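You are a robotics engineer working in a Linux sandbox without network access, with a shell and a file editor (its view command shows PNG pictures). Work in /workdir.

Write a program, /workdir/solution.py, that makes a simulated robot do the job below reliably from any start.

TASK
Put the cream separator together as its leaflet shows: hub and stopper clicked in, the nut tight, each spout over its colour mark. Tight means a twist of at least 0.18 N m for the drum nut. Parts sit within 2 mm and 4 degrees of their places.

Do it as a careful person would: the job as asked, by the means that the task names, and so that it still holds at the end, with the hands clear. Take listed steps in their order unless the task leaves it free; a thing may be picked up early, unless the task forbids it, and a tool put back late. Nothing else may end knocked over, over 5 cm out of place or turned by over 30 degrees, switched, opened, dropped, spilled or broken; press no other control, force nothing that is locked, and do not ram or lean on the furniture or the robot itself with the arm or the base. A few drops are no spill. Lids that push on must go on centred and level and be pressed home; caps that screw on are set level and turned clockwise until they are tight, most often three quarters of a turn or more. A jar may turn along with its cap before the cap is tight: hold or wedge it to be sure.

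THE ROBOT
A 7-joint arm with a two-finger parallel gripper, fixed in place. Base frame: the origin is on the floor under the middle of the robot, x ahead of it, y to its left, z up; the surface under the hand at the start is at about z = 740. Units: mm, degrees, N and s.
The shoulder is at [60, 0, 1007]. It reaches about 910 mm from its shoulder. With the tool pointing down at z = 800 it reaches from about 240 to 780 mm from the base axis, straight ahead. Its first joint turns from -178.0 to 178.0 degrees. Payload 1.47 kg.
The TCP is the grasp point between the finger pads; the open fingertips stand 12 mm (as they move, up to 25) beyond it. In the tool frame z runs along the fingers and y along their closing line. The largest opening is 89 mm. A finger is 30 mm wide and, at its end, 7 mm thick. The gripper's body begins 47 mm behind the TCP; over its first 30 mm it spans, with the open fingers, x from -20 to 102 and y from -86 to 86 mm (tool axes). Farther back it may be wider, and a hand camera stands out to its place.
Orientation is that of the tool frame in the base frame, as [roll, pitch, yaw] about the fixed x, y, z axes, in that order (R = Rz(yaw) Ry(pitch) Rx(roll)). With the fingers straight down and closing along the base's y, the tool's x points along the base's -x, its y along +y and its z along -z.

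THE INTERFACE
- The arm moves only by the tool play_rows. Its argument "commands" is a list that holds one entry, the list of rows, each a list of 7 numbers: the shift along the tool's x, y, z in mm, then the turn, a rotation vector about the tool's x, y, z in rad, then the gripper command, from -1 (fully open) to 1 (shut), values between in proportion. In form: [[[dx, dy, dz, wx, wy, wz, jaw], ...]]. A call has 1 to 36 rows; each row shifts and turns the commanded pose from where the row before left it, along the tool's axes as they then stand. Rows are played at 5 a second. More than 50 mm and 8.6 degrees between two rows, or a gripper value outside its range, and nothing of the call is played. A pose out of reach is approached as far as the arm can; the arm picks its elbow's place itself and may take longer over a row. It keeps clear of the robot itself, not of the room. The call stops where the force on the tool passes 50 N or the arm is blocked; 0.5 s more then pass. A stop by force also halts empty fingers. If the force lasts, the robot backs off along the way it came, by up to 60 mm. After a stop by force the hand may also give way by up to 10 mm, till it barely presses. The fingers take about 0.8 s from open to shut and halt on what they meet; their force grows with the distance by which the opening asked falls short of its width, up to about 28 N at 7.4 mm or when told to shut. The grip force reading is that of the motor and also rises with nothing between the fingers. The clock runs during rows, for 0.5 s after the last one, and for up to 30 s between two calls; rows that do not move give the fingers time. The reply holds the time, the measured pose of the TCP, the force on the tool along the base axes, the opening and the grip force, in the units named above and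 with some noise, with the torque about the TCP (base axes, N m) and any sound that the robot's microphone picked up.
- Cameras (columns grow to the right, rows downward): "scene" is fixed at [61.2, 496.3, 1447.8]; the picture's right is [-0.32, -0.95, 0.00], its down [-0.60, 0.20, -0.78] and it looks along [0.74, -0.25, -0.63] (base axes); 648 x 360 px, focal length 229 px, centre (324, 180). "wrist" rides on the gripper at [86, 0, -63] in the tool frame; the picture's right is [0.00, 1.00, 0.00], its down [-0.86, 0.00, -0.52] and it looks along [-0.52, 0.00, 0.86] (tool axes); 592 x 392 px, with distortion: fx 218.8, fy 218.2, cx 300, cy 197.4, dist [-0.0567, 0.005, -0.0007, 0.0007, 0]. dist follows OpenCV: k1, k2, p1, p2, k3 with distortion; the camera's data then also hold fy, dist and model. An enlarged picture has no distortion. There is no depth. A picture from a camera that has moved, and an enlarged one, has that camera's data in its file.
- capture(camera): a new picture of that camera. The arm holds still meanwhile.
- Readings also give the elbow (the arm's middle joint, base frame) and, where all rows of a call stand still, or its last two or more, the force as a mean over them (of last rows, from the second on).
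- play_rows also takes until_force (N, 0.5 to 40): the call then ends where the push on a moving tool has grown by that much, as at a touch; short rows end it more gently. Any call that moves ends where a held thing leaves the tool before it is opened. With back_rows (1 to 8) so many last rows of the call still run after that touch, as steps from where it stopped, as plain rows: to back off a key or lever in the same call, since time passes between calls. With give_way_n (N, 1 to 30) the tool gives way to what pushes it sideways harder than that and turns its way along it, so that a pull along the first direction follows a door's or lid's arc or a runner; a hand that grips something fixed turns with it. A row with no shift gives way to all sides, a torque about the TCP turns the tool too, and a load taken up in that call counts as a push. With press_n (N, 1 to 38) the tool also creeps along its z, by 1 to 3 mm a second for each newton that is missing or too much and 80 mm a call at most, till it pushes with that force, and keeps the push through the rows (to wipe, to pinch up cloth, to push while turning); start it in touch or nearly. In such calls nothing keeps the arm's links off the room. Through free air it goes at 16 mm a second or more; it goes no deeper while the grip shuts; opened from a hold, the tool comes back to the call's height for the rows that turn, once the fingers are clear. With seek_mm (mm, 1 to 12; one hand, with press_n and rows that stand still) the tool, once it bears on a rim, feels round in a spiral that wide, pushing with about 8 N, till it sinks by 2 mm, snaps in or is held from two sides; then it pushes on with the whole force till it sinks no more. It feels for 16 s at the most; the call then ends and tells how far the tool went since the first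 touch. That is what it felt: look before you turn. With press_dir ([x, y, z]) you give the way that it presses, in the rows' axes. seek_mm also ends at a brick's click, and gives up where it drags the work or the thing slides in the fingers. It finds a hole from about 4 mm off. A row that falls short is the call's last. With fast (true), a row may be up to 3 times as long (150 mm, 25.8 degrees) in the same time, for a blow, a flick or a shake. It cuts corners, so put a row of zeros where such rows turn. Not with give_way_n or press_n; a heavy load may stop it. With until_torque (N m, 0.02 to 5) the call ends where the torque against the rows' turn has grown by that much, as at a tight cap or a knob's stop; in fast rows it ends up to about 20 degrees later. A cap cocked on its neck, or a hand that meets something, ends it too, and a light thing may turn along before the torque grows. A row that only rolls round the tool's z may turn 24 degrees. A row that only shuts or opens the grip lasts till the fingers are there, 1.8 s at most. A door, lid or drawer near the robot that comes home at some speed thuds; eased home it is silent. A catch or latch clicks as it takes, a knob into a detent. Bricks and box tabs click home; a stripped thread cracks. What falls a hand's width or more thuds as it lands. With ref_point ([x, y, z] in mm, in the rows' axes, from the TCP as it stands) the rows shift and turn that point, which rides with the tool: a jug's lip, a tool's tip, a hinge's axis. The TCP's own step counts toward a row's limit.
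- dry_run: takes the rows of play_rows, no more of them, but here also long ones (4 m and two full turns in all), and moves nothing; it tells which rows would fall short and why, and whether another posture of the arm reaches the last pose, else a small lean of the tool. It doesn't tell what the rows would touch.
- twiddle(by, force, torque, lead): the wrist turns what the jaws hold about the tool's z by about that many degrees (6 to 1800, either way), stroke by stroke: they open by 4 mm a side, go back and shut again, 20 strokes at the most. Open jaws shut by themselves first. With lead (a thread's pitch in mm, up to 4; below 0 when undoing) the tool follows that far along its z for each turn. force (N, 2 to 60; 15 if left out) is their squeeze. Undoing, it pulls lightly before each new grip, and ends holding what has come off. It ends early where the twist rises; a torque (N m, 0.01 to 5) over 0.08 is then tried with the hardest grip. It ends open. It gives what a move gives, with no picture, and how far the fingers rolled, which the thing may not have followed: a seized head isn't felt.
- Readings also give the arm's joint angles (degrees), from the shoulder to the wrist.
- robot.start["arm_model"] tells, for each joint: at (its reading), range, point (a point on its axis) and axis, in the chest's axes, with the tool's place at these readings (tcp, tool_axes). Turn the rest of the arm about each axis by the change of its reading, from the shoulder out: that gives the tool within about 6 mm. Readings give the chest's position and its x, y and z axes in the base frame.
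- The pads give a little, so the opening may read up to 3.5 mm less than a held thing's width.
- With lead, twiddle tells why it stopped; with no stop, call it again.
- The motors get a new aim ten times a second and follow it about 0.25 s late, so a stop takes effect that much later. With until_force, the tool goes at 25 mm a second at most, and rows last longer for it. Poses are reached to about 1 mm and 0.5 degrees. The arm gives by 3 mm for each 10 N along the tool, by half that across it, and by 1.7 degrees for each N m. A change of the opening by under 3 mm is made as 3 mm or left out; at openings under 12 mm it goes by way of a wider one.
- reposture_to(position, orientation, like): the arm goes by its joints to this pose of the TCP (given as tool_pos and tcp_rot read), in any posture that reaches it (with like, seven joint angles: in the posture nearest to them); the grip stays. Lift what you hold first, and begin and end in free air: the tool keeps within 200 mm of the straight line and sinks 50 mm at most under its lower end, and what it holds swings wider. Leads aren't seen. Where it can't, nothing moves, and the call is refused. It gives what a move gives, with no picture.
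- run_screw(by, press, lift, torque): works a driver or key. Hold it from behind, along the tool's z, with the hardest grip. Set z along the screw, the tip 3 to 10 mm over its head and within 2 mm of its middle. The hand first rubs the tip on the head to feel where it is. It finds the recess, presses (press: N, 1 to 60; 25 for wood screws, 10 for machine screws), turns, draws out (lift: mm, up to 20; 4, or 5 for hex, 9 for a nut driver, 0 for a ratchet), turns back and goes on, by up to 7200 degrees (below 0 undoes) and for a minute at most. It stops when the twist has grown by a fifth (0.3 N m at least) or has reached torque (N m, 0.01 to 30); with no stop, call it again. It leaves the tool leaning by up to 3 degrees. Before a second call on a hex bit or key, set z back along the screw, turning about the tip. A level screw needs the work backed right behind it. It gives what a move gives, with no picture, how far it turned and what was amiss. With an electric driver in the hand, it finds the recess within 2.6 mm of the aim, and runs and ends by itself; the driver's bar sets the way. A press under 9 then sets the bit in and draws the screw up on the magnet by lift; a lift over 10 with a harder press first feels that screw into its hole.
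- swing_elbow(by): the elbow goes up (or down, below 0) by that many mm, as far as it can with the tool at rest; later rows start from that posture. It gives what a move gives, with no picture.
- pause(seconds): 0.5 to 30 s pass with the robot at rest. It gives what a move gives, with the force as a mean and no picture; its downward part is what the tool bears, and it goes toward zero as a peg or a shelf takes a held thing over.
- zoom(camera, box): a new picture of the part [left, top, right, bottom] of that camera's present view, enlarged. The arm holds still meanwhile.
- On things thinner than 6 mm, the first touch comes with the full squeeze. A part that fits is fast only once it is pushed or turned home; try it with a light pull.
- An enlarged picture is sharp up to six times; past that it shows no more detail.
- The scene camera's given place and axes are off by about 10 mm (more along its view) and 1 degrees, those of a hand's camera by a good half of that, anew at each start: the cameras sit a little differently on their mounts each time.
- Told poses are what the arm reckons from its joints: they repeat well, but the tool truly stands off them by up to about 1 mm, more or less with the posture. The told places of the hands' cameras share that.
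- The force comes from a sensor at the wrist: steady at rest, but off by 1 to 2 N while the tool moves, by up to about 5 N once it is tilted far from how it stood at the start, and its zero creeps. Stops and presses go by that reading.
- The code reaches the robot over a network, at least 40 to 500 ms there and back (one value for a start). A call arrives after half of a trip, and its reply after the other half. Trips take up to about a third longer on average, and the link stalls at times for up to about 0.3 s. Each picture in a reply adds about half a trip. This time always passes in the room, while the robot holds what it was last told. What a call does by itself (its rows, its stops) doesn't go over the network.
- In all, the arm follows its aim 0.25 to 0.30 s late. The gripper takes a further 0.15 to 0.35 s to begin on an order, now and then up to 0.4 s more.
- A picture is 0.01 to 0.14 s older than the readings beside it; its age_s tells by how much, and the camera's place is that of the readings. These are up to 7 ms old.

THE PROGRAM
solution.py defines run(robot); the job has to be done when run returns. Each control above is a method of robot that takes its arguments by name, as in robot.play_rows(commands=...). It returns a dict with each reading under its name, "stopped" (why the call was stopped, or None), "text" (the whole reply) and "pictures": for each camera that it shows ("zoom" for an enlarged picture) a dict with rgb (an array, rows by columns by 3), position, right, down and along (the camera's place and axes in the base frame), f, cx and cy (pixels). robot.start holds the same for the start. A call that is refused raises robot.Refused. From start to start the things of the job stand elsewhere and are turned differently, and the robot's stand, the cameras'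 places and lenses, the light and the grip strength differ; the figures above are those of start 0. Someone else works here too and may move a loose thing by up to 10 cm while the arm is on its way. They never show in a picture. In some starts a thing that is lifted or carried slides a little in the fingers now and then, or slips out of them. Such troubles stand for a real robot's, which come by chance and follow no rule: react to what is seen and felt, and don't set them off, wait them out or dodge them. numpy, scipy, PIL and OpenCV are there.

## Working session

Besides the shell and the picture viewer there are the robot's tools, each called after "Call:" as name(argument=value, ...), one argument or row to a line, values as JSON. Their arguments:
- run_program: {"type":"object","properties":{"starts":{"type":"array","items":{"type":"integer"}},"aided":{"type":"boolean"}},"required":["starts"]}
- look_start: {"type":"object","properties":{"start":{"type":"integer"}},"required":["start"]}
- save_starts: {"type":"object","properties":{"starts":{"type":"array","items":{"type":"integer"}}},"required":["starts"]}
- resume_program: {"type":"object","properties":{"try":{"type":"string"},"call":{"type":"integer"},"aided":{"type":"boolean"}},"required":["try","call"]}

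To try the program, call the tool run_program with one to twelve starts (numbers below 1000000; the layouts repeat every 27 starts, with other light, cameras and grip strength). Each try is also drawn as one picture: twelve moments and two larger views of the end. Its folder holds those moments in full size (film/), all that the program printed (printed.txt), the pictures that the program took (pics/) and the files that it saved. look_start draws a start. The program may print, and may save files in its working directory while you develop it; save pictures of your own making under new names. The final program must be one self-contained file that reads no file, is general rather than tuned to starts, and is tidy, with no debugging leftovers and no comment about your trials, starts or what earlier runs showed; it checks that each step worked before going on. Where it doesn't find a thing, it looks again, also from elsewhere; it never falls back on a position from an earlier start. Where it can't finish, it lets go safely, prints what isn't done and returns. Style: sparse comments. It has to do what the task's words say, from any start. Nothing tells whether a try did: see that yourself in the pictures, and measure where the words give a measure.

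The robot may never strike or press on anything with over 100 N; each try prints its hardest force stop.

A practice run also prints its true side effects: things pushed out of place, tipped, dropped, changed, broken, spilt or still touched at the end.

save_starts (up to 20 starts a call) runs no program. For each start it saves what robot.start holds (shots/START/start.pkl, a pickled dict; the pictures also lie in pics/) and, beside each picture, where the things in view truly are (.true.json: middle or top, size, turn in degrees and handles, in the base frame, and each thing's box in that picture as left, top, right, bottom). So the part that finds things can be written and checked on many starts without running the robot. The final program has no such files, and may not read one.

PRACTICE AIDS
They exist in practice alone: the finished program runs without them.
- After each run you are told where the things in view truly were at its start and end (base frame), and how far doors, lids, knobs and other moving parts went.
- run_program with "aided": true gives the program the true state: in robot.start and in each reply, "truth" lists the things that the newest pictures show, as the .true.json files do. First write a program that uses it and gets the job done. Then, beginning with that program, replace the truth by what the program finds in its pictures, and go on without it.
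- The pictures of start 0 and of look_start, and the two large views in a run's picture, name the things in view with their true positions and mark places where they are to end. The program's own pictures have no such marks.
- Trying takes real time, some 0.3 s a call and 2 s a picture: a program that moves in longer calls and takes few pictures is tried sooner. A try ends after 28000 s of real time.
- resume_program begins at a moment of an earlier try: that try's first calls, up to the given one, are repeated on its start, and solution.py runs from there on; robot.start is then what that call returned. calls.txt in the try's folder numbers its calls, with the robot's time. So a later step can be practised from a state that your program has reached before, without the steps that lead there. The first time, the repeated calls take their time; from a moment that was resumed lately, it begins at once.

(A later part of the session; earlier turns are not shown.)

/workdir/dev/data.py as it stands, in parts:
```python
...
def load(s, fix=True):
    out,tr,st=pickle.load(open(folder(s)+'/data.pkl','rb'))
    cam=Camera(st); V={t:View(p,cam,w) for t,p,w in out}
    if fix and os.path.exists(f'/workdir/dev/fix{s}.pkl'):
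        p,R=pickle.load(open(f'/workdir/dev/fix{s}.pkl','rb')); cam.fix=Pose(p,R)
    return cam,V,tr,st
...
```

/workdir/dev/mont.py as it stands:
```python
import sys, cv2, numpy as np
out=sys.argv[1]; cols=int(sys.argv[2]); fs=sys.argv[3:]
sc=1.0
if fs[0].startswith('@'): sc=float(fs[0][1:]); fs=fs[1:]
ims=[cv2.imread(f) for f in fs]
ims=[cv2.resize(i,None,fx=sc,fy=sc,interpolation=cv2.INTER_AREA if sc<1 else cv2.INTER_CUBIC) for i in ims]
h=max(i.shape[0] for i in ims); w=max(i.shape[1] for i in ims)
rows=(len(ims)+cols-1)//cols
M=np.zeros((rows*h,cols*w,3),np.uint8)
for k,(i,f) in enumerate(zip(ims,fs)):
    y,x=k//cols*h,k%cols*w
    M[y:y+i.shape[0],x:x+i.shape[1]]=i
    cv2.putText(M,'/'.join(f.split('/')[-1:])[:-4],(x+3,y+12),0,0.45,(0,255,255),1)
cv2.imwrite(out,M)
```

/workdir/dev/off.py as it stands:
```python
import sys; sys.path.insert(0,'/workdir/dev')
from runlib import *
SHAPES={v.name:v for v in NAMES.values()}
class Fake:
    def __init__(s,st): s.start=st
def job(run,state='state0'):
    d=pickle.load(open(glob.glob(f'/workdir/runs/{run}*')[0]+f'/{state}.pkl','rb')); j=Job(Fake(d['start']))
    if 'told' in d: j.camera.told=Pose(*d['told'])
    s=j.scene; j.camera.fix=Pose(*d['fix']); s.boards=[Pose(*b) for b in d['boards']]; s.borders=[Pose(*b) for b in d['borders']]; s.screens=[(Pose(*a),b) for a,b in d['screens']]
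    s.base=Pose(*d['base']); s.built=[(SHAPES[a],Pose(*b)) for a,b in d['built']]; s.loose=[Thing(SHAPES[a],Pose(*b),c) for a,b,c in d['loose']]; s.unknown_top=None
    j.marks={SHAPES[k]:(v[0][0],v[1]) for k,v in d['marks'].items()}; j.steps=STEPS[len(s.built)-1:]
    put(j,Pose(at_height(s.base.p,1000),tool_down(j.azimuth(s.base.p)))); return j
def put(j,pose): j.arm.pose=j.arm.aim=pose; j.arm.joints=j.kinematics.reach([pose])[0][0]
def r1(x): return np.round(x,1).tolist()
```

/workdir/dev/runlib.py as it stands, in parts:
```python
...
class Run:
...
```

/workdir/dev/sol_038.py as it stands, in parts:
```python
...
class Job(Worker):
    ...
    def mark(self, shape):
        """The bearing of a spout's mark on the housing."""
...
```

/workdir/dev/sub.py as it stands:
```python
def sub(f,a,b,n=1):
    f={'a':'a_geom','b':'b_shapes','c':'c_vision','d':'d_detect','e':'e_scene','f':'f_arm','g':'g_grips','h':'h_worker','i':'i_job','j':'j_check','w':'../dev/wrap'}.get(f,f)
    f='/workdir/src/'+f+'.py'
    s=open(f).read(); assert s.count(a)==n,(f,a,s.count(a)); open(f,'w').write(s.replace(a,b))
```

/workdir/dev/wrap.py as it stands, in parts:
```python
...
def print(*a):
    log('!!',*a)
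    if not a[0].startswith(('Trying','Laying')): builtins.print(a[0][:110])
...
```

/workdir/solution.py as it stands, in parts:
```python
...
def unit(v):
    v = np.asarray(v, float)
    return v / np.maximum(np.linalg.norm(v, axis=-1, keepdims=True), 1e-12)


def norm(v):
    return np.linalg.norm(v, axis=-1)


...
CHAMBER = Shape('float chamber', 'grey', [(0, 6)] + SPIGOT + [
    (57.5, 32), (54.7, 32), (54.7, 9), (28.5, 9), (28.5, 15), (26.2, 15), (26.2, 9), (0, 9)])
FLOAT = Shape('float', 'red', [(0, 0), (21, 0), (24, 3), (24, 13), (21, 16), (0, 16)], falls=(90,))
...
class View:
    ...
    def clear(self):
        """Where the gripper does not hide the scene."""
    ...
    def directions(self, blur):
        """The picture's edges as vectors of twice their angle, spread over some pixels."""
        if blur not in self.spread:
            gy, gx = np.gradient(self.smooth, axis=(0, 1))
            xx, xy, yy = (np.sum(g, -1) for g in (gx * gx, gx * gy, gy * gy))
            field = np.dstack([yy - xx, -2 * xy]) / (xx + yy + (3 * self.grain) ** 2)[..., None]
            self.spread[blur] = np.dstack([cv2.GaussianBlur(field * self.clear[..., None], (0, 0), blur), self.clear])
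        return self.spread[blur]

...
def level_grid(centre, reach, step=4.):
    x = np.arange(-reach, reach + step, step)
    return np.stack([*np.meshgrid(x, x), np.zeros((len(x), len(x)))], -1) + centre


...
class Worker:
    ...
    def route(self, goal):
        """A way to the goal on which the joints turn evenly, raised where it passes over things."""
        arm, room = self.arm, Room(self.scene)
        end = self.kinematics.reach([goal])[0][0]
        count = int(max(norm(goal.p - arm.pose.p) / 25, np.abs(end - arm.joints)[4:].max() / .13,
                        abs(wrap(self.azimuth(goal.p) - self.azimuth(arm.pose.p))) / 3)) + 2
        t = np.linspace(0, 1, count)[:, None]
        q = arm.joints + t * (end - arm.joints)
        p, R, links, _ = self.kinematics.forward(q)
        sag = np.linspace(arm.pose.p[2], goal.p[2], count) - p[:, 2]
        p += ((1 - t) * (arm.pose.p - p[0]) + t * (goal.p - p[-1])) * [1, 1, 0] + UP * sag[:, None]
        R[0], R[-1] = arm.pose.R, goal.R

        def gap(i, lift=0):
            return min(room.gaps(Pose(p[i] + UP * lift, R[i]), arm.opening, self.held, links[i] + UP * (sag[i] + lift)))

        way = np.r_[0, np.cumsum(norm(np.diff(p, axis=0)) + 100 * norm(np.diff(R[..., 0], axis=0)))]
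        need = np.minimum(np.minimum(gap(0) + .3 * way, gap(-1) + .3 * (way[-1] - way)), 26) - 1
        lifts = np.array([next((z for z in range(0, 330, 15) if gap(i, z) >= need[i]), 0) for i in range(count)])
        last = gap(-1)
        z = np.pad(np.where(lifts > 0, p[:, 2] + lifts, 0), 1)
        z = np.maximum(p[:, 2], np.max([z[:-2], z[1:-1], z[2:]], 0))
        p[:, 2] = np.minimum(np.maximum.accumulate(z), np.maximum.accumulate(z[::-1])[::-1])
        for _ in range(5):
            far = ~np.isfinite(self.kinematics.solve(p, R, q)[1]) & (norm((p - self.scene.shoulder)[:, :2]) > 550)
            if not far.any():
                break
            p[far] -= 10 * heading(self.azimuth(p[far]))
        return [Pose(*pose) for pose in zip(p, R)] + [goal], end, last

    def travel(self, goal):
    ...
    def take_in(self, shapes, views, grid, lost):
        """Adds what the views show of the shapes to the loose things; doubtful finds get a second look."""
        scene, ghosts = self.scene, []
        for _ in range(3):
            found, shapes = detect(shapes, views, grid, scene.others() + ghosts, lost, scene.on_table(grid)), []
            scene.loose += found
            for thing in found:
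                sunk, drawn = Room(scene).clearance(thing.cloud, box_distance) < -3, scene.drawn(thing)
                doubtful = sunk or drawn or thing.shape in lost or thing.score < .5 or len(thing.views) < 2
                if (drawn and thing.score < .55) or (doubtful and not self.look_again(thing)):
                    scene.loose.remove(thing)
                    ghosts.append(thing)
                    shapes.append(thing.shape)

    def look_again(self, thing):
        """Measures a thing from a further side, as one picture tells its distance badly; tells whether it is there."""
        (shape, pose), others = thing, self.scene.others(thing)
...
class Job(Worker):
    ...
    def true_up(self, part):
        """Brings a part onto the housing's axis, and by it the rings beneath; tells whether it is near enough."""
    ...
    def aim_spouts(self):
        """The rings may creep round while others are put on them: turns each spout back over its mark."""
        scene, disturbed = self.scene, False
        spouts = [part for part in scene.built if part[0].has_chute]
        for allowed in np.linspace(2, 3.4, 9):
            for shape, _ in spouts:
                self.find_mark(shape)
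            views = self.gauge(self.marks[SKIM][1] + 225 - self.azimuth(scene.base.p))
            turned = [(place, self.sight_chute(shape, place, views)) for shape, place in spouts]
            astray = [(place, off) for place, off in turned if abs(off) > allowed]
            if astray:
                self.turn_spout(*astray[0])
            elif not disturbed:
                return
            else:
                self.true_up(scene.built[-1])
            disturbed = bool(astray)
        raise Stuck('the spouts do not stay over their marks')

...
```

Call:
run_program(
  starts=[54,55,56,63,65,66,68,71],
)

```text
start 54: the program ran to its end; ended at 1547 s after 643 calls; force stops 1, the hardest at 50 N; side effects: none; picture: runs/075_start54/film.png
truly, at the start (base frame, mm): separator housing middle [500.0, 22.0, 790.0], turned -88.0 degrees; rubber gasket middle [394.0, 253.0, 760.0], turned -86.0 degrees; cone disc middle [483.0, 431.0, 767.0], turned -86.0 degrees; cone disc middle [488.0, 345.0, 767.0], turned -86.0 degrees; cone disc middle [494.0, 259.0, 767.0], turned -86.0 degrees; cone disc middle [499.0, 173.0, 767.0], turned -86.0 degrees; cone disc middle [383.0, 424.0, 767.0], turned -86.0 degrees; long necked disc middle [321.0, 350.0, 758.0], turned 26.0 degrees; drum hood middle [576.0, 300.0, 777.0], turned -124.0 degrees; skim milk spout middle [419.0, -196.0, 771.0], turned 50.0 degrees; cream spout middle [396.0, -358.0, 771.0], turned -8.0 degrees; float chamber middle [632.0, 439.0, 765.0], turned 68.0 degrees; hollow float middle [541.0, -435.0, 758.0], turned -53.0 degrees; milk bowl middle [567.0, -232.0, 783.0], turned -88.0 degrees; drum hub middle [649.0, 159.0, 765.0], turned 137.0 degrees; drum nut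 middle [378.0, 155.0, 756.0], turned 79.0 degrees
truly, at the end (base frame, mm): separator housing middle [500.0, 22.0, 790.0], turned -88.0 degrees; skim milk spout middle [479.0, 41.0, 851.0], turned -133.0 degrees; cream spout middle [482.0, 1.0, 887.0], turned -41.0 degrees; float chamber middle [501.0, 22.0, 918.0], turned 68.0 degrees; milk bowl middle [500.0, 23.0, 961.0], turned 172.0 degrees; milk stopper middle [500.0, 23.0, 973.0], turned -95.0 degrees
Done: the nut bears 0.34 N m; farthest off the axis is the cream spout, by 1.3 mm.

start 55: the program ran to its end; ended at 1445 s after 602 calls; force stops 0; side effects: none; picture: runs/075_start55/film.png
truly, at the start (base frame, mm): separator housing middle [516.0, -34.0, 790.0], turned -91.0 degrees; rubber gasket middle [390.0, 211.0, 760.0], turned -92.0 degrees; cone disc middle [488.0, 429.0, 756.0], turned 9.0 degrees; cone disc middle [432.0, 287.0, 759.0], turned 18.0 degrees; cone disc middle [490.0, 208.0, 767.0], turned -92.0 degrees; cone disc middle [487.0, 122.0, 767.0], turned -92.0 degrees; cone disc middle [333.0, 400.0, 755.0], turned -23.0 degrees; long necked disc middle [333.0, 246.0, 760.0], turned 51.0 degrees; drum hood middle [630.0, 218.0, 777.0], turned 22.0 degrees; skim milk spout middle [397.0, -234.0, 771.0], turned 48.0 degrees; cream spout middle [367.0, -394.0, 771.0], turned -10.0 degrees; float chamber middle [638.0, 397.0, 764.0], turned 108.0 degrees; hollow float middle [482.0, -490.0, 755.0], turned -85.0 degrees; milk bowl middle [602.0, -220.0, 783.0], turned -89.0 degrees; drum hub middle [649.0, 108.0, 765.0], turned 117.0 degrees; drum nut middle [327.0, 134.0, 752.0], turned 107.0 degrees
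truly, at the end (base frame, mm): separator housing middle [516.0, -34.0, 790.0], turned -91.0 degrees; skim milk spout middle [497.0, -14.0, 851.0], turned -136.0 degrees; cream spout middle [497.0, -53.0, 887.0], turned -45.0 degrees; float chamber middle [517.0, -34.0, 918.0], turned 68.0 degrees; milk bowl middle [517.0, -33.0, 961.0], turned -69.0 degrees; milk stopper middle [517.0, -33.0, 973.0], turned -92.0 degrees
Done: the nut bears 0.35 N m; farthest off the axis is the hood, by 1.0 mm.

start 56: the program ran to its end; ended at 1768 s after 706 calls; force stops 0; side effects: none; picture: runs/075_start56/film.png
truly, at the start (base frame, mm): separator housing middle [490.0, -35.0, 790.0], turned -90.0 degrees; rubber gasket middle [398.0, 212.0, 760.0], turned -94.0 degrees; cone disc middle [612.0, 189.0, 759.0], turned 62.0 degrees; cone disc middle [503.0, 291.0, 767.0], turned -94.0 degrees; cone disc middle [341.0, 296.0, 756.0], turned 105.0 degrees; cone disc middle [523.0, 94.0, 759.0], turned -94.0 degrees; cone disc middle [375.0, 429.0, 755.0], turned 66.0 degrees; long necked disc middle [583.0, 290.0, 762.0], turned -19.0 degrees; drum hood middle [500.0, 214.0, 777.0], turned -15.0 degrees; skim milk spout middle [396.0, -234.0, 771.0], turned 47.0 degrees; cream spout middle [366.0, -394.0, 771.0], turned -11.0 degrees; float chamber middle [644.0, 399.0, 764.0], turned -89.0 degrees; hollow float middle [506.0, -428.0, 758.0], turned -96.0 degrees; milk bowl middle [542.0, -277.0, 783.0], turned -91.0 degrees; drum hub middle [631.0, 115.0, 764.0], turned 120.0 degrees; drum nut middle [380.0, 88.0, 755.0], turned -38.0 degrees
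truly, at the end (base frame, mm): separator housing middle [490.0, -35.0, 790.0], turned -90.0 degrees; skim milk spout middle [472.0, -16.0, 851.0], turned -135.0 degrees; cream spout middle [471.0, -54.0, 887.0], turned -45.0 degrees; float chamber middle [491.0, -34.0, 918.0], turned -169.0 degrees; milk bowl middle [492.0, -34.0, 961.0], turned -52.0 degrees; milk stopper middle [492.0, -34.0, 973.0], turned 56.0 degrees
Done: the nut bears 0.34 N m; farthest off the axis is the float chamber, by 1.4 mm.

start 63: the program ran to its end; ended at 1993 s after 675 calls; force stops 0; side effects: none; picture: runs/075_start63/film.png
truly, at the start (base frame, mm): separator housing middle [371.0, 393.0, 790.0], turned -45.0 degrees; rubber gasket middle [134.0, 483.0, 760.0], turned -45.0 degrees; cone disc middle [189.0, 691.0, 759.0], turned 47.0 degrees; cone disc middle [143.0, 614.0, 767.0], turned -45.0 degrees; cone disc middle [203.0, 553.0, 767.0], turned -45.0 degrees; cone disc middle [265.0, 455.0, 759.0], turned -125.0 degrees; cone disc middle [20.0, 646.0, 759.0], turned -132.0 degrees; long necked disc middle [86.0, 449.0, 760.0], turned -149.0 degrees; drum hood middle [302.0, 693.0, 777.0], turned 118.0 degrees; skim milk spout middle [464.0, 177.0, 771.0], turned 97.0 degrees; cream spout middle [568.0, 51.0, 771.0], turned 39.0 degrees; float chamber middle [163.0, 825.0, 762.0], turned 36.0 degrees; hollow float middle [792.0, 169.0, 756.0], turned 24.0 degrees; milk bowl middle [591.0, 261.0, 783.0], turned -41.0 degrees; drum hub middle [384.0, 641.0, 764.0], turned 64.0 degrees; drum nut middle [181.0, 397.0, 756.0], turned 75.0 degrees
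truly, at the end (base frame, mm): separator housing middle [371.0, 393.0, 790.0], turned -45.0 degrees; skim milk spout middle [343.0, 392.0, 851.0], turned -89.0 degrees; cream spout middle [372.0, 365.0, 887.0], turned 1.0 degrees; float chamber middle [372.0, 393.0, 918.0], turned -64.0 degrees; milk bowl middle [372.0, 393.0, 961.0], turned -21.0 degrees; milk stopper middle [372.0, 393.0, 973.0], turned -39.0 degrees
Trying again: the milk bowl is not where it was.
Done: the nut bears 0.35 N m; farthest off the axis is the milk bowl, by 0.9 mm.

start 65: the program ran to its end; ended at 2344 s after 825 calls; force stops 0; side effects: none; picture: runs/075_start65/film.png
truly, at the start (base frame, mm): separator housing middle [458.0, 61.0, 790.0], turned -92.0 degrees; rubber gasket middle [384.0, 297.0, 760.0], turned -90.0 degrees; cone disc middle [383.0, 298.0, 767.0], turned -124.0 degrees; cone disc middle [571.0, 323.0, 759.0], turned 2.0 degrees; cone disc middle [526.0, 392.0, 759.0], turned 6.0 degrees; cone disc middle [485.0, 211.0, 767.0], turned -90.0 degrees; cone disc middle [473.0, 521.0, 755.0], turned 48.0 degrees; long necked disc middle [385.0, 383.0, 770.0], turned -90.0 degrees; drum hood middle [653.0, 316.0, 777.0], turned -73.0 degrees; skim milk spout middle [431.0, -113.0, 771.0], turned -90.0 degrees; cream spout middle [422.0, -281.0, 771.0], turned -13.0 degrees; float chamber middle [669.0, 471.0, 763.0], turned -58.0 degrees; hollow float middle [661.0, -395.0, 754.0], turned -24.0 degrees; milk bowl middle [663.0, -167.0, 783.0], turned 7.0 degrees; drum hub middle [637.0, 203.0, 765.0], turned 122.0 degrees; drum nut middle [325.0, 196.0, 752.0], turned 6.0 degrees
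truly, at the end (base frame, mm): separator housing middle [458.0, 60.0, 790.0], turned -91.0 degrees; skim milk spout middle [439.0, 81.0, 851.0], turned -136.0 degrees; cream spout middle [439.0, 42.0, 887.0], turned -47.0 degrees; float chamber middle [459.0, 61.0, 918.0], turned 3.0 degrees; milk bowl middle [459.0, 62.0, 961.0], turned 27.0 degrees; milk stopper middle [459.0, 62.0, 973.0], turned -60.0 degrees
Trying again: the skim milk spout does not sit right.
Done: the nut bears 0.38 N m; farthest off the axis is the stopper, by 2.1 mm.

start 66: the program ran to its end; ended at 1808 s after 673 calls; force stops 0; side effects: none; picture: runs/075_start66/film.png
truly, at the start (base frame, mm): separator housing middle [548.0, 118.0, 790.0], turned -91.0 degrees; rubber gasket middle [435.0, 347.0, 760.0], turned -90.0 degrees; cone disc middle [535.0, 519.0, 767.0], turned -90.0 degrees; cone disc middle [497.0, 449.0, 759.0], turned -15.0 degrees; cone disc middle [497.0, 353.0, 759.0], turned 128.0 degrees; cone disc middle [598.0, 274.0, 759.0], turned 149.0 degrees; cone disc middle [418.0, 574.0, 755.0], turned -6.0 degrees; long necked disc middle [396.0, 441.0, 762.0], turned 148.0 degrees; drum hood middle [592.0, 394.0, 777.0], turned 52.0 degrees; skim milk spout middle [481.0, -97.0, 771.0], turned 44.0 degrees; cream spout middle [442.0, -256.0, 771.0], turned -14.0 degrees; float chamber middle [679.0, 526.0, 765.0], turned 22.0 degrees; hollow float middle [584.0, -338.0, 758.0], turned 161.0 degrees; milk bowl middle [711.0, -134.0, 783.0], turned -78.0 degrees; drum hub middle [681.0, 242.0, 765.0], turned -160.0 degrees; drum nut middle [418.0, 216.0, 752.0], turned -8.0 degrees
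truly, at the end (base frame, mm): separator housing middle [548.0, 118.0, 790.0], turned -91.0 degrees; skim milk spout middle [528.0, 138.0, 851.0], turned -136.0 degrees; cream spout middle [528.0, 98.0, 887.0], turned -46.0 degrees; float chamber middle [549.0, 117.0, 918.0], turned -57.0 degrees; milk bowl middle [548.0, 118.0, 961.0], turned -57.0 degrees; milk stopper middle [548.0, 118.0, 973.0], turned 62.0 degrees
Trying again: the hood is not where it was.
Done: the nut bears 0.33 N m; farthest off the axis is the float chamber, by 2.6 mm.

start 68: the program ran to its end; ended at 1823 s after 739 calls; force stops 0; side effects: none; picture: runs/075_start68/film.png
truly, at the start (base frame, mm): separator housing middle [321.0, 353.0, 790.0], turned -38.0 degrees; rubber gasket middle [98.0, 447.0, 760.0], turned -45.0 degrees; cone disc middle [5.0, 643.0, 759.0], turned 85.0 degrees; cone disc middle [201.0, 705.0, 759.0], turned 123.0 degrees; cone disc middle [168.0, 518.0, 767.0], turned -45.0 degrees; cone disc middle [229.0, 457.0, 767.0], turned -45.0 degrees; cone disc middle [45.0, 423.0, 758.0], turned 134.0 degrees; long necked disc middle [142.0, 592.0, 762.0], turned 59.0 degrees; drum hood middle [237.0, 624.0, 777.0], turned 121.0 degrees; skim milk spout middle [427.0, 170.0, 771.0], turned 94.0 degrees; cream spout middle [522.0, 38.0, 771.0], turned 36.0 degrees; float chamber middle [85.0, 754.0, 764.0], turned 120.0 degrees; hollow float middle [730.0, 215.0, 755.0], turned 32.0 degrees; milk bowl middle [559.0, 246.0, 783.0], turned -44.0 degrees; drum hub middle [387.0, 585.0, 760.0], turned 10.0 degrees; drum nut middle [134.0, 343.0, 756.0], turned 144.0 degrees
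truly, at the end (base frame, mm): separator housing middle [261.0, 300.0, 790.0], turned -36.0 degrees; skim milk spout middle [234.0, 297.0, 851.0], turned -83.0 degrees; cream spout middle [266.0, 273.0, 887.0], turned 9.0 degrees; float chamber middle [261.0, 300.0, 918.0], turned -1.0 degrees; milk bowl middle [261.0, 301.0, 961.0], turned -5.0 degrees; milk stopper middle [261.0, 301.0, 973.0], turned 171.0 degrees; drum board middle [145.0, 555.0, 758.0], turned -45.0 degrees
Trying again: the arm does not get there.
Trying again: the arm does not get there.
Trying again: the arm does not get there.
Stopped: the arm does not get there. Not done: the check of the spouts.

start 71: the program ran to its end; ended at 1605 s after 658 calls; force stops 0; side effects: none; picture: runs/075_start71/film.png
truly, at the start (base frame, mm): separator housing middle [484.0, 377.0, 790.0], turned -45.0 degrees; rubber gasket middle [237.0, 467.0, 760.0], turned -48.0 degrees; cone disc middle [202.0, 411.0, 755.0], turned 166.0 degrees; cone disc middle [254.0, 598.0, 767.0], turned -48.0 degrees; cone disc middle [311.0, 534.0, 767.0], turned -48.0 degrees; cone disc middle [403.0, 500.0, 759.0], turned -98.0 degrees; cone disc middle [158.0, 655.0, 759.0], turned -38.0 degrees; long necked disc middle [180.0, 532.0, 770.0], turned -48.0 degrees; drum hood middle [407.0, 623.0, 777.0], turned -26.0 degrees; skim milk spout middle [561.0, 171.0, 771.0], turned 91.0 degrees; cream spout middle [649.0, 34.0, 771.0], turned 33.0 degrees; float chamber middle [321.0, 734.0, 766.0], turned -85.0 degrees; hollow float middle [787.0, 134.0, 758.0], turned -32.0 degrees; milk bowl middle [696.0, 241.0, 783.0], turned -47.0 degrees; drum hub middle [531.0, 559.0, 764.0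], turned -4.0 degrees; drum nut middle [293.0, 404.0, 756.0], turned -48.0 degrees
truly, at the end (base frame, mm): separator housing middle [484.0, 377.0, 790.0], turned -45.0 degrees; milk bowl middle [484.0, 377.0, 961.0], turned -28.0 degrees; milk stopper middle [963.0, 254.0, 750.0], turned -123.0 degrees; cheese press leaflet middle [939.0, 438.0, 873.0], turned -45.0 degrees; spout board middle [671.0, 162.0, 752.0], turned -47.0 degrees
Trying again: the nut does not sit right.
Trying again: the fingers did not get round the stopper.
Trying again: there is no way to take the stopper.
Trying again: there is no way to take the stopper.
Trying again: there is no way to take the stopper.
Trying again: there is no way to take the stopper.
Trying again: there is no way to take the stopper.
Trying again: there is no way to take the stopper.
Trying again: there is no way to take the stopper.
Trying again: there is no way to take the stopper.
Trying again: there is no way to take the stopper.
Trying again: there is no way to take the stopper.
Trying again: there is no way to take the stopper.
Stopped: the stopper could not be put on. Not done: stopper.
```

```bash
cd /workdir; cmp <(cat src/*.py) solution.py && echo same; ls runs/075_start71 runs/075_start71/film; ls runs/075_start71/pics | tail -130 | grep png | tr '\n' ' '; tail -25 runs/075_start68/calls.txt | cut -c1-150; tail -12 runs/075_start66/calls.txt | cut -c1-100
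```

```text
same
runs/075_start71:
calls.txt
film
film.png
pics
printed.txt
solution.py

runs/075_start71/film:
00_0s.png
01_41s.png
02_95s.png
03_144s.png
04_239s.png
05_336s.png
06_518s.png
07_716s.png
08_916s.png
09_1104s.png
10_1375s.png
11_1605s.png
521_zoom.png 523_zoom.png 525_zoom.png 530_zoom.png 533_zoom.png 535_zoom.png 538_zoom.png 546_zoom.png 548_zoom.png 550_zoom.png 555_zoom.png 558_zoom.png 560_zoom.png 563_zoom.png 570_zoom.png 572_zoom.png 578_zoom.png 581_zoom.png 583_zoom.png 596_zoom.png 598_zoom.png 601_zoom.png 603_zoom.png 610_zoom.png 613_zoom.png 615_zoom.png 620_zoom.png 623_zoom.png 625_zoom.png 635_zoom.png 637_zoom.png 640_zoom.png 650_zoom.png 652_zoom.png 654_zoom.png 656_zoom.png 658_zoom.png 660_zoom.png 662_zoom.png 664_zoom.png 666_zoom.png 668_zoom.png 670_zoom.png 672_zoom.png 674_zoom.png 676_zoom.png 678_zoom.png 681_zoom.png 683_zoom.png 685_zoom.png 687_zoom.png 689_zoom.png 691_zoom.png 693_zoom.png 695_zoom.png 697_zoom.png 699_zoom.png 701_zoom.png 703_zoom.png 705_zoom.png 707_zoom.png 709_zoom.png 711_zoom.png 713_zoom.png 715_zoom.png 702 1790.9 s play_rows
703 1792.0 s play_rows
704 1792.9 s play_rows
705 1795.5 s play_rows
706 1798.0 s play_rows
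707 1799.1 s play_rows
708 1800.2 s play_rows
709 1801.6 s play_rows
710 1804.0 s play_rows
711 1805.2 s play_rows
712 1806.4 s play_rows
713 1807.3 s play_rows
714 1808.6 s play_rows
715 1809.6 s play_rows
716 1810.9 s play_rows
717 1811.8 s play_rows
718 1813.4 s play_rows
719 1814.6 s play_rows
720 1815.7 s play_rows
721 1817.0 s play_rows
722 1818.1 s play_rows
723 1819.5 s play_rows
724 1820.4 s play_rows
725 1821.5 s play_rows
726 1822.4 s play_rows
662 1766.6 s play_rows
663 1769.7 s play_rows
664 1770.0 s zoom
665 1775.8 s play_rows
666 1776.2 s zoom
667 1784.0 s play_rows
668 1784.4 s zoom
669 1793.0 s play_rows
670 1799.5 s play_rows
671 1799.9 s zoom
672 1805.6 s play_rows
673 1807.9 s play_rows
```

View /workdir/runs/075_start71/film.png

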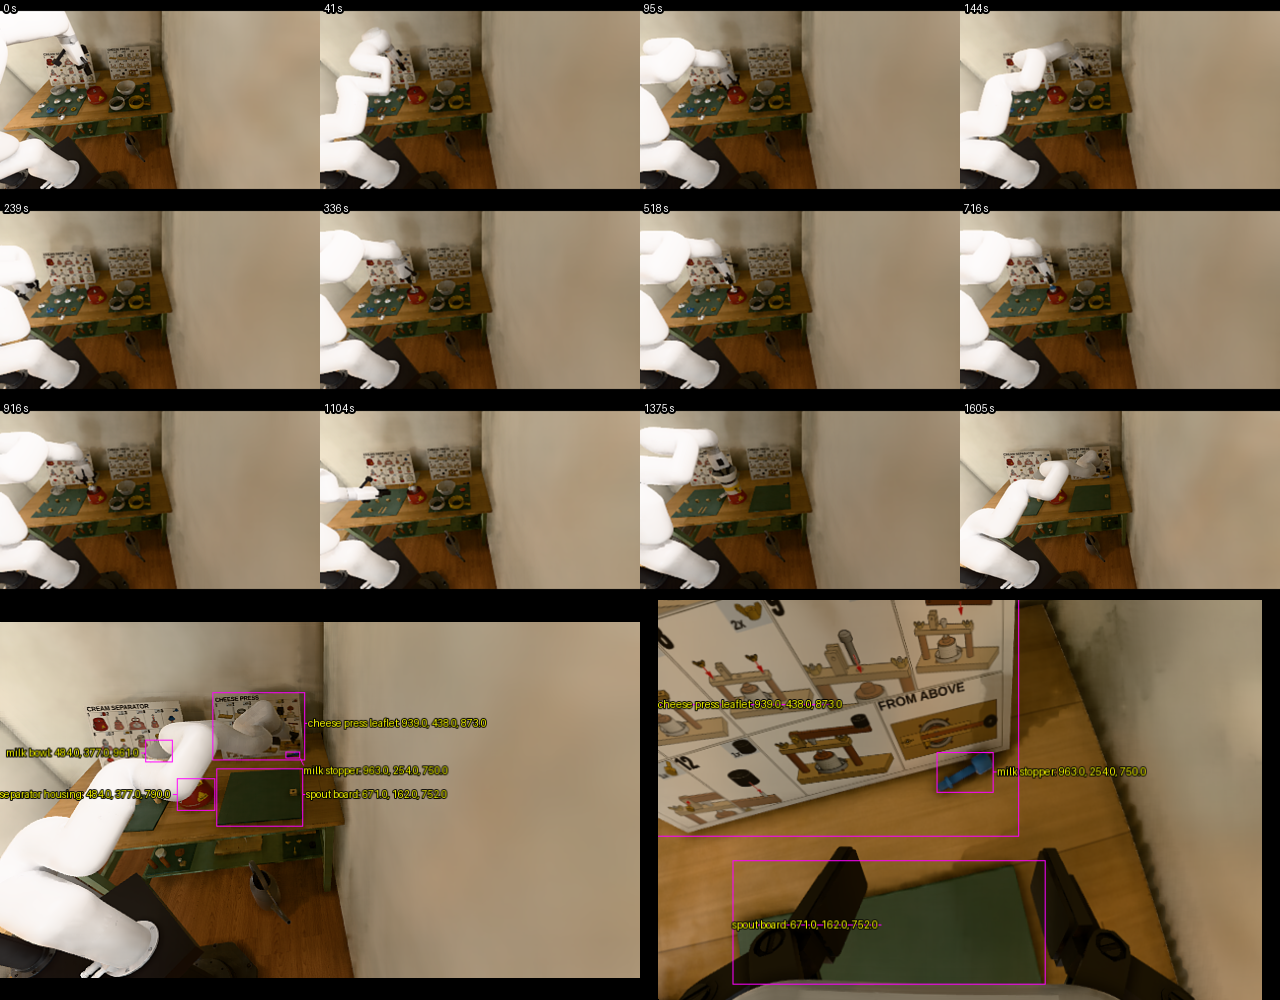

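```bash
cd /workdir; cat > /tmp/t.py <<'EOF'
import pickle,numpy as np
R=pickle.load(open('/tmp/g0.pkl','rb'))+pickle.load(open('/tmp/g1.pkl','rb'))
for k in ('hub','nut','hood','skim milk spout','cream spout','float chamber','float','milk bowl','stopper'):
    rows=[r for r in R if k in r['parts']]
    if not rows: continue
    def rt(r):
        a=np.radians(r['az']); return [r['across'][0]*np.cos(a)+r['across'][1]*np.sin(a),-r['across'][0]*np.sin(a)+r['across'][1]*np.cos(a)]
    A=np.array([rt(r) for r in rows]); e=np.array([r['parts'][k][0]-r[.01][0]-r['parts'][k][2] for r in rows]); t=np.array([r['parts'][k][2] for r in rows])
    x=np.linalg.lstsq(A,e,rcond=None)[0]; print(k,len(rows),'gauge-truth radial,tang',x.round(2),'res %.2f'%np.std(e-A@x),'truth',np.linalg.lstsq(A,t,rcond=None)[0].round(2))
EOF
python3 /tmp/t.py; cd runs/075_start71/pics; python3 /workdir/dev/mont.py /tmp/m.png 3 @0.9 615_zoom.png 620_zoom.png 623_zoom.png 625_zoom.png 635_zoom.png 637_zoom.png 640_zoom.png 650_zoom.png 652_zoom.png; cd /workdir; sed -n 575,612p runs/075_start71/calls.txt | tr '\n' ';' | sed 's/play_rows/p/g'; echo; grep -n zoom runs/075_start68/calls.txt | tail -4; grep -c . runs/075_start68/calls.txt; grep -v "play_rows$" runs/075_start68/calls.txt | tail -8
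```

```text
hub 46 gauge-truth radial,tang [0.35 0.07] res 0.33 truth [-0.23 -0.05]
nut 46 gauge-truth radial,tang [0.26 0.17] res 0.33 truth [-0.23 -0.05]
hood 46 gauge-truth radial,tang [0.18 0.18] res 0.38 truth [-0.04 -0.09]
skim milk spout 134 gauge-truth radial,tang [-0.03 -0.21] res 0.45 truth [-0.11  0.03]
cream spout 134 gauge-truth radial,tang [-0.06  0.24] res 0.64 truth [ 0.32 -0.27]
float chamber 134 gauge-truth radial,tang [-0.28 -0.01] res 0.52 truth [ 0.37 -0.13]
float 64 gauge-truth radial,tang [-0.21 -0.01] res 0.52 truth [ 0.64 -0.1 ]
milk bowl 70 gauge-truth radial,tang [-0.18 -0.11] res 0.61 truth [ 0.41 -0.  ]
575 1418.3 s p;576 1420.0 s p;577 1427.7 s p;578 1427.8 s zoom;579 1432.7 s p;580 1432.7 s zoom;581 1438.8 s p;582 1444.7 s p;583 1444.7 s zoom;584 1448.9 s p;585 1449.7 s p;586 1452.2 s p;587 1454.1 s p;588 1455.5 s p;589 1458.0 s p;590 1459.4 s p;591 1462.3 s p;592 1462.3 s zoom;593 1467.7 s p;594 1467.7 s zoom;595 1471.3 s p;596 1471.4 s zoom;597 1477.8 s p;598 1477.9 s zoom;599 1481.4 s p;600 1481.4 s zoom;601 1484.3 s p;602 1484.4 s zoom;603 1490.3 s p;604 1490.4 s zoom;605 1494.0 s p;606 1494.0 s zoom;607 1497.0 s p;608 1497.0 s zoom;609 1502.9 s p;610 1503.1 s zoom;611 1506.8 s p;612 1506.8 s zoom;
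674:674 1689.8 s zoom
677:677 1701.0 s zoom
687:687 1729.1 s zoom
692:692 1741.9 s zoom
726
647 1627.3 s zoom
649 1632.1 s zoom
651 1639.8 s zoom
654 1652.6 s zoom
674 1689.8 s zoom
677 1701.0 s zoom
687 1729.1 s zoom
692 1741.9 s zoom
```

View /tmp/m.png

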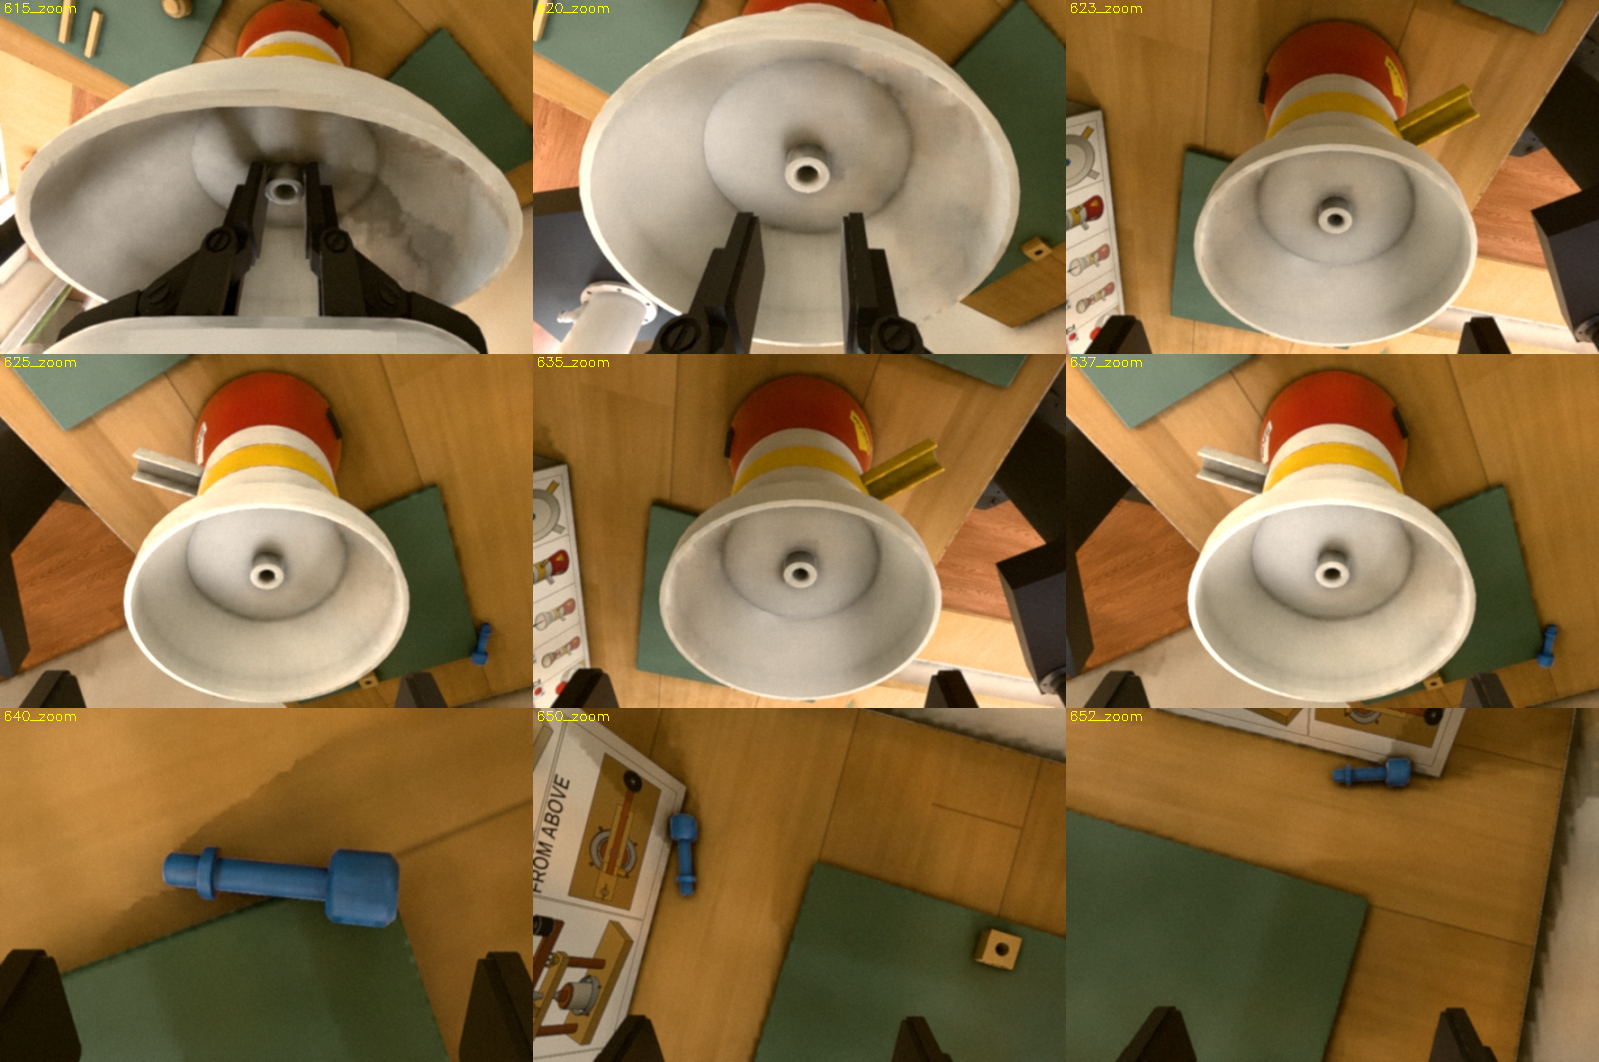

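```bash
cd /workdir; for f in $(grep -l "w 70.5" runs/*/log.txt); do echo $f; grep -A4 "stopper.*w 70.5" $f | cut -c1-150 | head -7; done | tail -40; sed -n 690,704p runs/075_start68/calls.txt | tr '\n' ';'; ls runs/075_start68/pics | tail -4; cat runs/075_start68/pics/$(ls runs/075_start68/pics | grep json | tail -1) | tr -d ' \n' | cut -c1-400
```

```text
runs/064_start17/log.txt
[1592|547]   plan stopper cost 16.1 w 70.5 lean 80 tool tilt 36 [877.7, 183.0, 774.7] q [13, 75, 0, 45, -6, 25, -9]
[1604|550]   confirm stopper moved 1.6 0.68 no truth
[1615|554]   gripped w 70.8 reach 4.5 short -0.3 q [13, 75, 0, 44, -5, 25, -10]
[1618|556]   held 0.81 shift [-0.5, -0.3, -0.4] turn 2.2 no truth
[1618|556]   plan stopper cost 7.8 w 22 lean 72 tool tilt 18 [541.9, 113.4, 780.3] q [15, 17, 0, 137, 29, 10, 137]
runs/065_start44/log.txt
[1431|594]   plan stopper cost 14.2 w 70.5 lean 80 tool tilt 35 [876.0, 181.4, 775.5] q [12, 74, 0, 46, 7, 25, -21]
[1443|597]   confirm stopper moved 4.0 0.57 no truth
[1443|597]   plan stopper cost 15.1 w 70.5 lean 80 tool tilt 36 [876.7, 182.4, 773.3] q [13, 74, 0, 46, -5, 24, -11]
[1447|599]   confirm stopper moved 0.9 0.74 no truth
[1455|603]   gripped w 70.7 reach 4.5 short 0.2 q [17, 75, -10, 45, 16, 25, -21]
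[1458|605]   held 0.77 shift [1.1, -0.4, -0.4] turn 1.6 no truth
[1458|605]   plan stopper cost 4.0 w 22 lean 66 tool tilt 24 [551.1, 103.1, 780.9] q [9, 19, 0, 130, 52, 24, 82]
690 1739.1 s play_rows;691 1741.7 s play_rows;692 1741.9 s zoom;693 1747.8 s play_rows;694 1749.0 s play_rows;695 1756.9 s play_rows;696 1764.8 s play_rows;697 1770.0 s play_rows;698 1771.1 s play_rows;699 1779.0 s play_rows;700 1785.6 s play_rows;701 1788.1 s play_rows;702 1790.9 s play_rows;703 1792.0 s play_rows;704 1792.9 s play_rows;746_zoom.json
746_zoom.png
752_zoom.json
752_zoom.png
{"position":[49.1,298.8,1127.4],"right":[0.0012,-1.0,0.0029],"down":[-0.8751,-0.0024,-0.4839],"along":[0.4839,-0.002,-0.8751],"f":378.5,"cx":298.7,"cy":319.6,"age_s":0.037}
```

View /workdir/runs/075_start68/film.png

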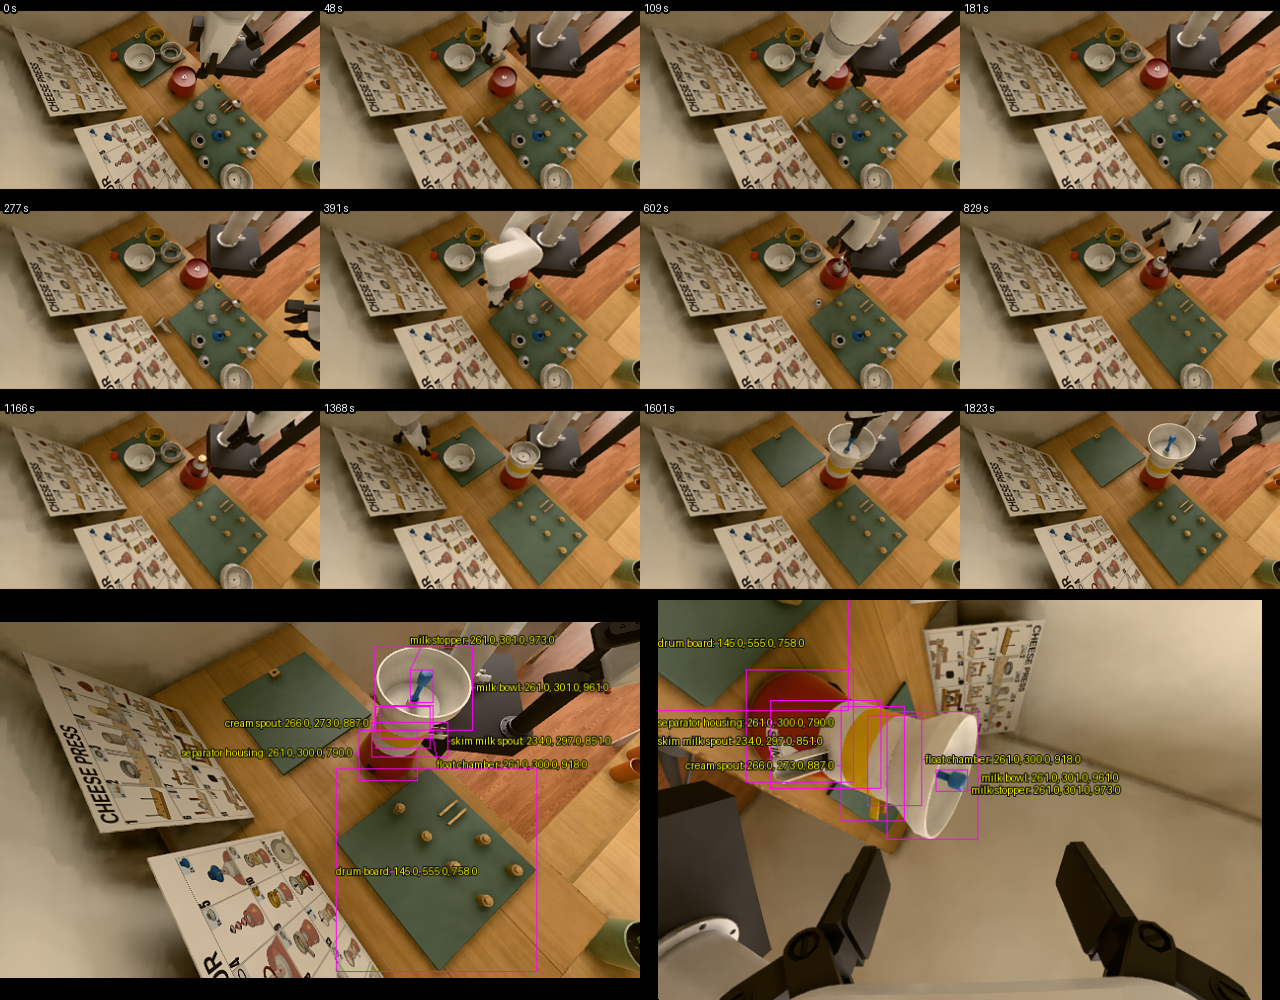

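```bash
cd /workdir; cp solution.py /tmp/solution_075.py; cat > /tmp/e.py <<'EOF'
from sub import sub
sub('i','''        for _ in range(5):
            off = max([place.p, *(.62 * at.p for at in beneath)], key=lambda p: norm(p[:2]))
            if norm(off[:2]) < .9:
                break
            out = unit(off * [1, 1, 0])
            aim = np.zeros(3) if off is place.p else -.5 * out
''','''        for near in np.linspace(.85, 1.3, 7):
            worst = max([place, *beneath], key=lambda at: norm(at.p[:2]) - .5 * (at is not place))
            if norm(worst.p[:2]) < near + .5 * (worst is not place):
                break
            out = unit(worst.p * [1, 1, 0])
            aim = np.zeros(3) if worst is place else -.5 * out
''')
sub('i','''        """The rings may creep round while others are put on them: turns each spout back over its mark."""
        scene, disturbed = self.scene, False
''','''        """The rings may creep while others are put on them: turns each spout back over its mark, and centres all."""
        scene, disturbed, recentrings = self.scene, False, 2
''')
sub('i','np.linspace(2, 3.4, 9)','np.linspace(2.4, 3.4, 11)')
sub('i','''            elif not disturbed:
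                return
            else:
                self.true_up(scene.built[-1])
''','''            elif disturbed or (recentrings and max(norm(place.p[:2]) for _, place in scene.showing) > 1.6):
                recentrings -= not disturbed
                self.true_up(scene.built[-1])
            else:
                return
''')
EOF
./py /tmp/e.py; cat src/*.py > solution.py; python3 -m py_compile solution.py; awk 'length>120{print FNR": "length}' solution.py
cat > /tmp/t.py <<'EOF'
from off import *
j=job('071_start62','state709'); s=j.scene; calls=[]
def gauge(*a): calls.append('g'); return []
def nudge(shape,seat,off):
    calls.append('n%.0f'%off)
    for sh,pl in s.built[-3:]: pl.p[:2]*=.5
j.gauge,j.nudge=gauge,nudge; j.find_mark=lambda sh:None; j.sight_chute=lambda *a:1.
j.aim_spouts(); print(calls); calls.clear()
dict(s.built)[CHAMBER].p[:2]=2,1.5; s.built[-3],s.built[-4]=s.built[-4],s.built[-3]
j.aim_spouts(); print(calls,[(a.name,r1(b.p[:2])) for a,b in s.showing])
EOF
./py /tmp/t.py; grep -h "end, real" runs/070_start*/log.txt | awk '{printf "%s ", $(NF-1)}'; echo; stat -c '%y %n' runs/075_start*/calls.txt | cut -c12-19,36-; free -m | head -2
```

```text
['g']
['g', 'g', 'n37', 'g', 'g'] [('housing', [0.0, 0.0]), ('skim milk spout', [0.2, -0.5]), ('cream spout', [0.6, 0.9]), ('float chamber', [1.0, 0.8]), ('milk bowl', [0.3, 0.2]), ('stopper', [0.0, 0.0])]
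2284 2853 2724 2555 2295 2582 2466 2723 
00:00:00 runs/075_start54/calls.txt
00:00:00 runs/075_start55/calls.txt
00:00:00 runs/075_start56/calls.txt
00:00:00 runs/075_start63/calls.txt
00:00:00 runs/075_start65/calls.txt
00:00:00 runs/075_start66/calls.txt
00:00:00 runs/075_start68/calls.txt
00:00:00 runs/075_start71/calls.txt
               total        used        free      shared  buff/cache   available
Mem:            3984         433        3407          13         403        3551
```

```bash
cd /workdir; cat > /tmp/e.py <<'EOF'
from sub import sub
sub('c','''            self.spread[blur] = np.dstack([cv2.GaussianBlur(field * self.clear[..., None], (0, 0), blur), self.clear])
''','''            field = cv2.GaussianBlur(field * self.clear[..., None], (0, 0), blur)
            self.spread = {blur: np.dstack([field, self.clear])}
''')
sub('h','''                    shapes.append(thing.shape)
''','''                    shapes.append(thing.shape)
        for view in views:
            view.spread.clear()
''')
EOF
./py /tmp/e.py; cat src/*.py > solution.py; python3 -m py_compile solution.py; grep -n -B14 -A3 "view.spread.clear" solution.py | tail -8; cat > /tmp/t.py <<'EOF'
from off import *
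j=job('071_start69'); r=Run('071_start69'); s=j.scene; s.loose=[]
j.look_again=lambda t:True
j.take_in([FLOAT],[r[n] for n in sorted(r.pics) if 39<=n<=74],level_grid(np.array([762,130,746.]),80),())
print([(t.shape.name,r1(t.middle),round(t.score,2)) for t in s.loose])
EOF
./py /tmp/t.py
```

```text
1518-                    scene.loose.remove(thing)
1519-                    ghosts.append(thing)
1520-                    shapes.append(thing.shape)
1521-        for view in views:
1522:            view.spread.clear()
1523-
1524-    def look_again(self, thing):
1525-        """Measures a thing from a further side, as one picture tells its distance badly; tells whether it is there."""
[('float', [762.5, 130.7, 758.0], np.float64(0.79))]
```

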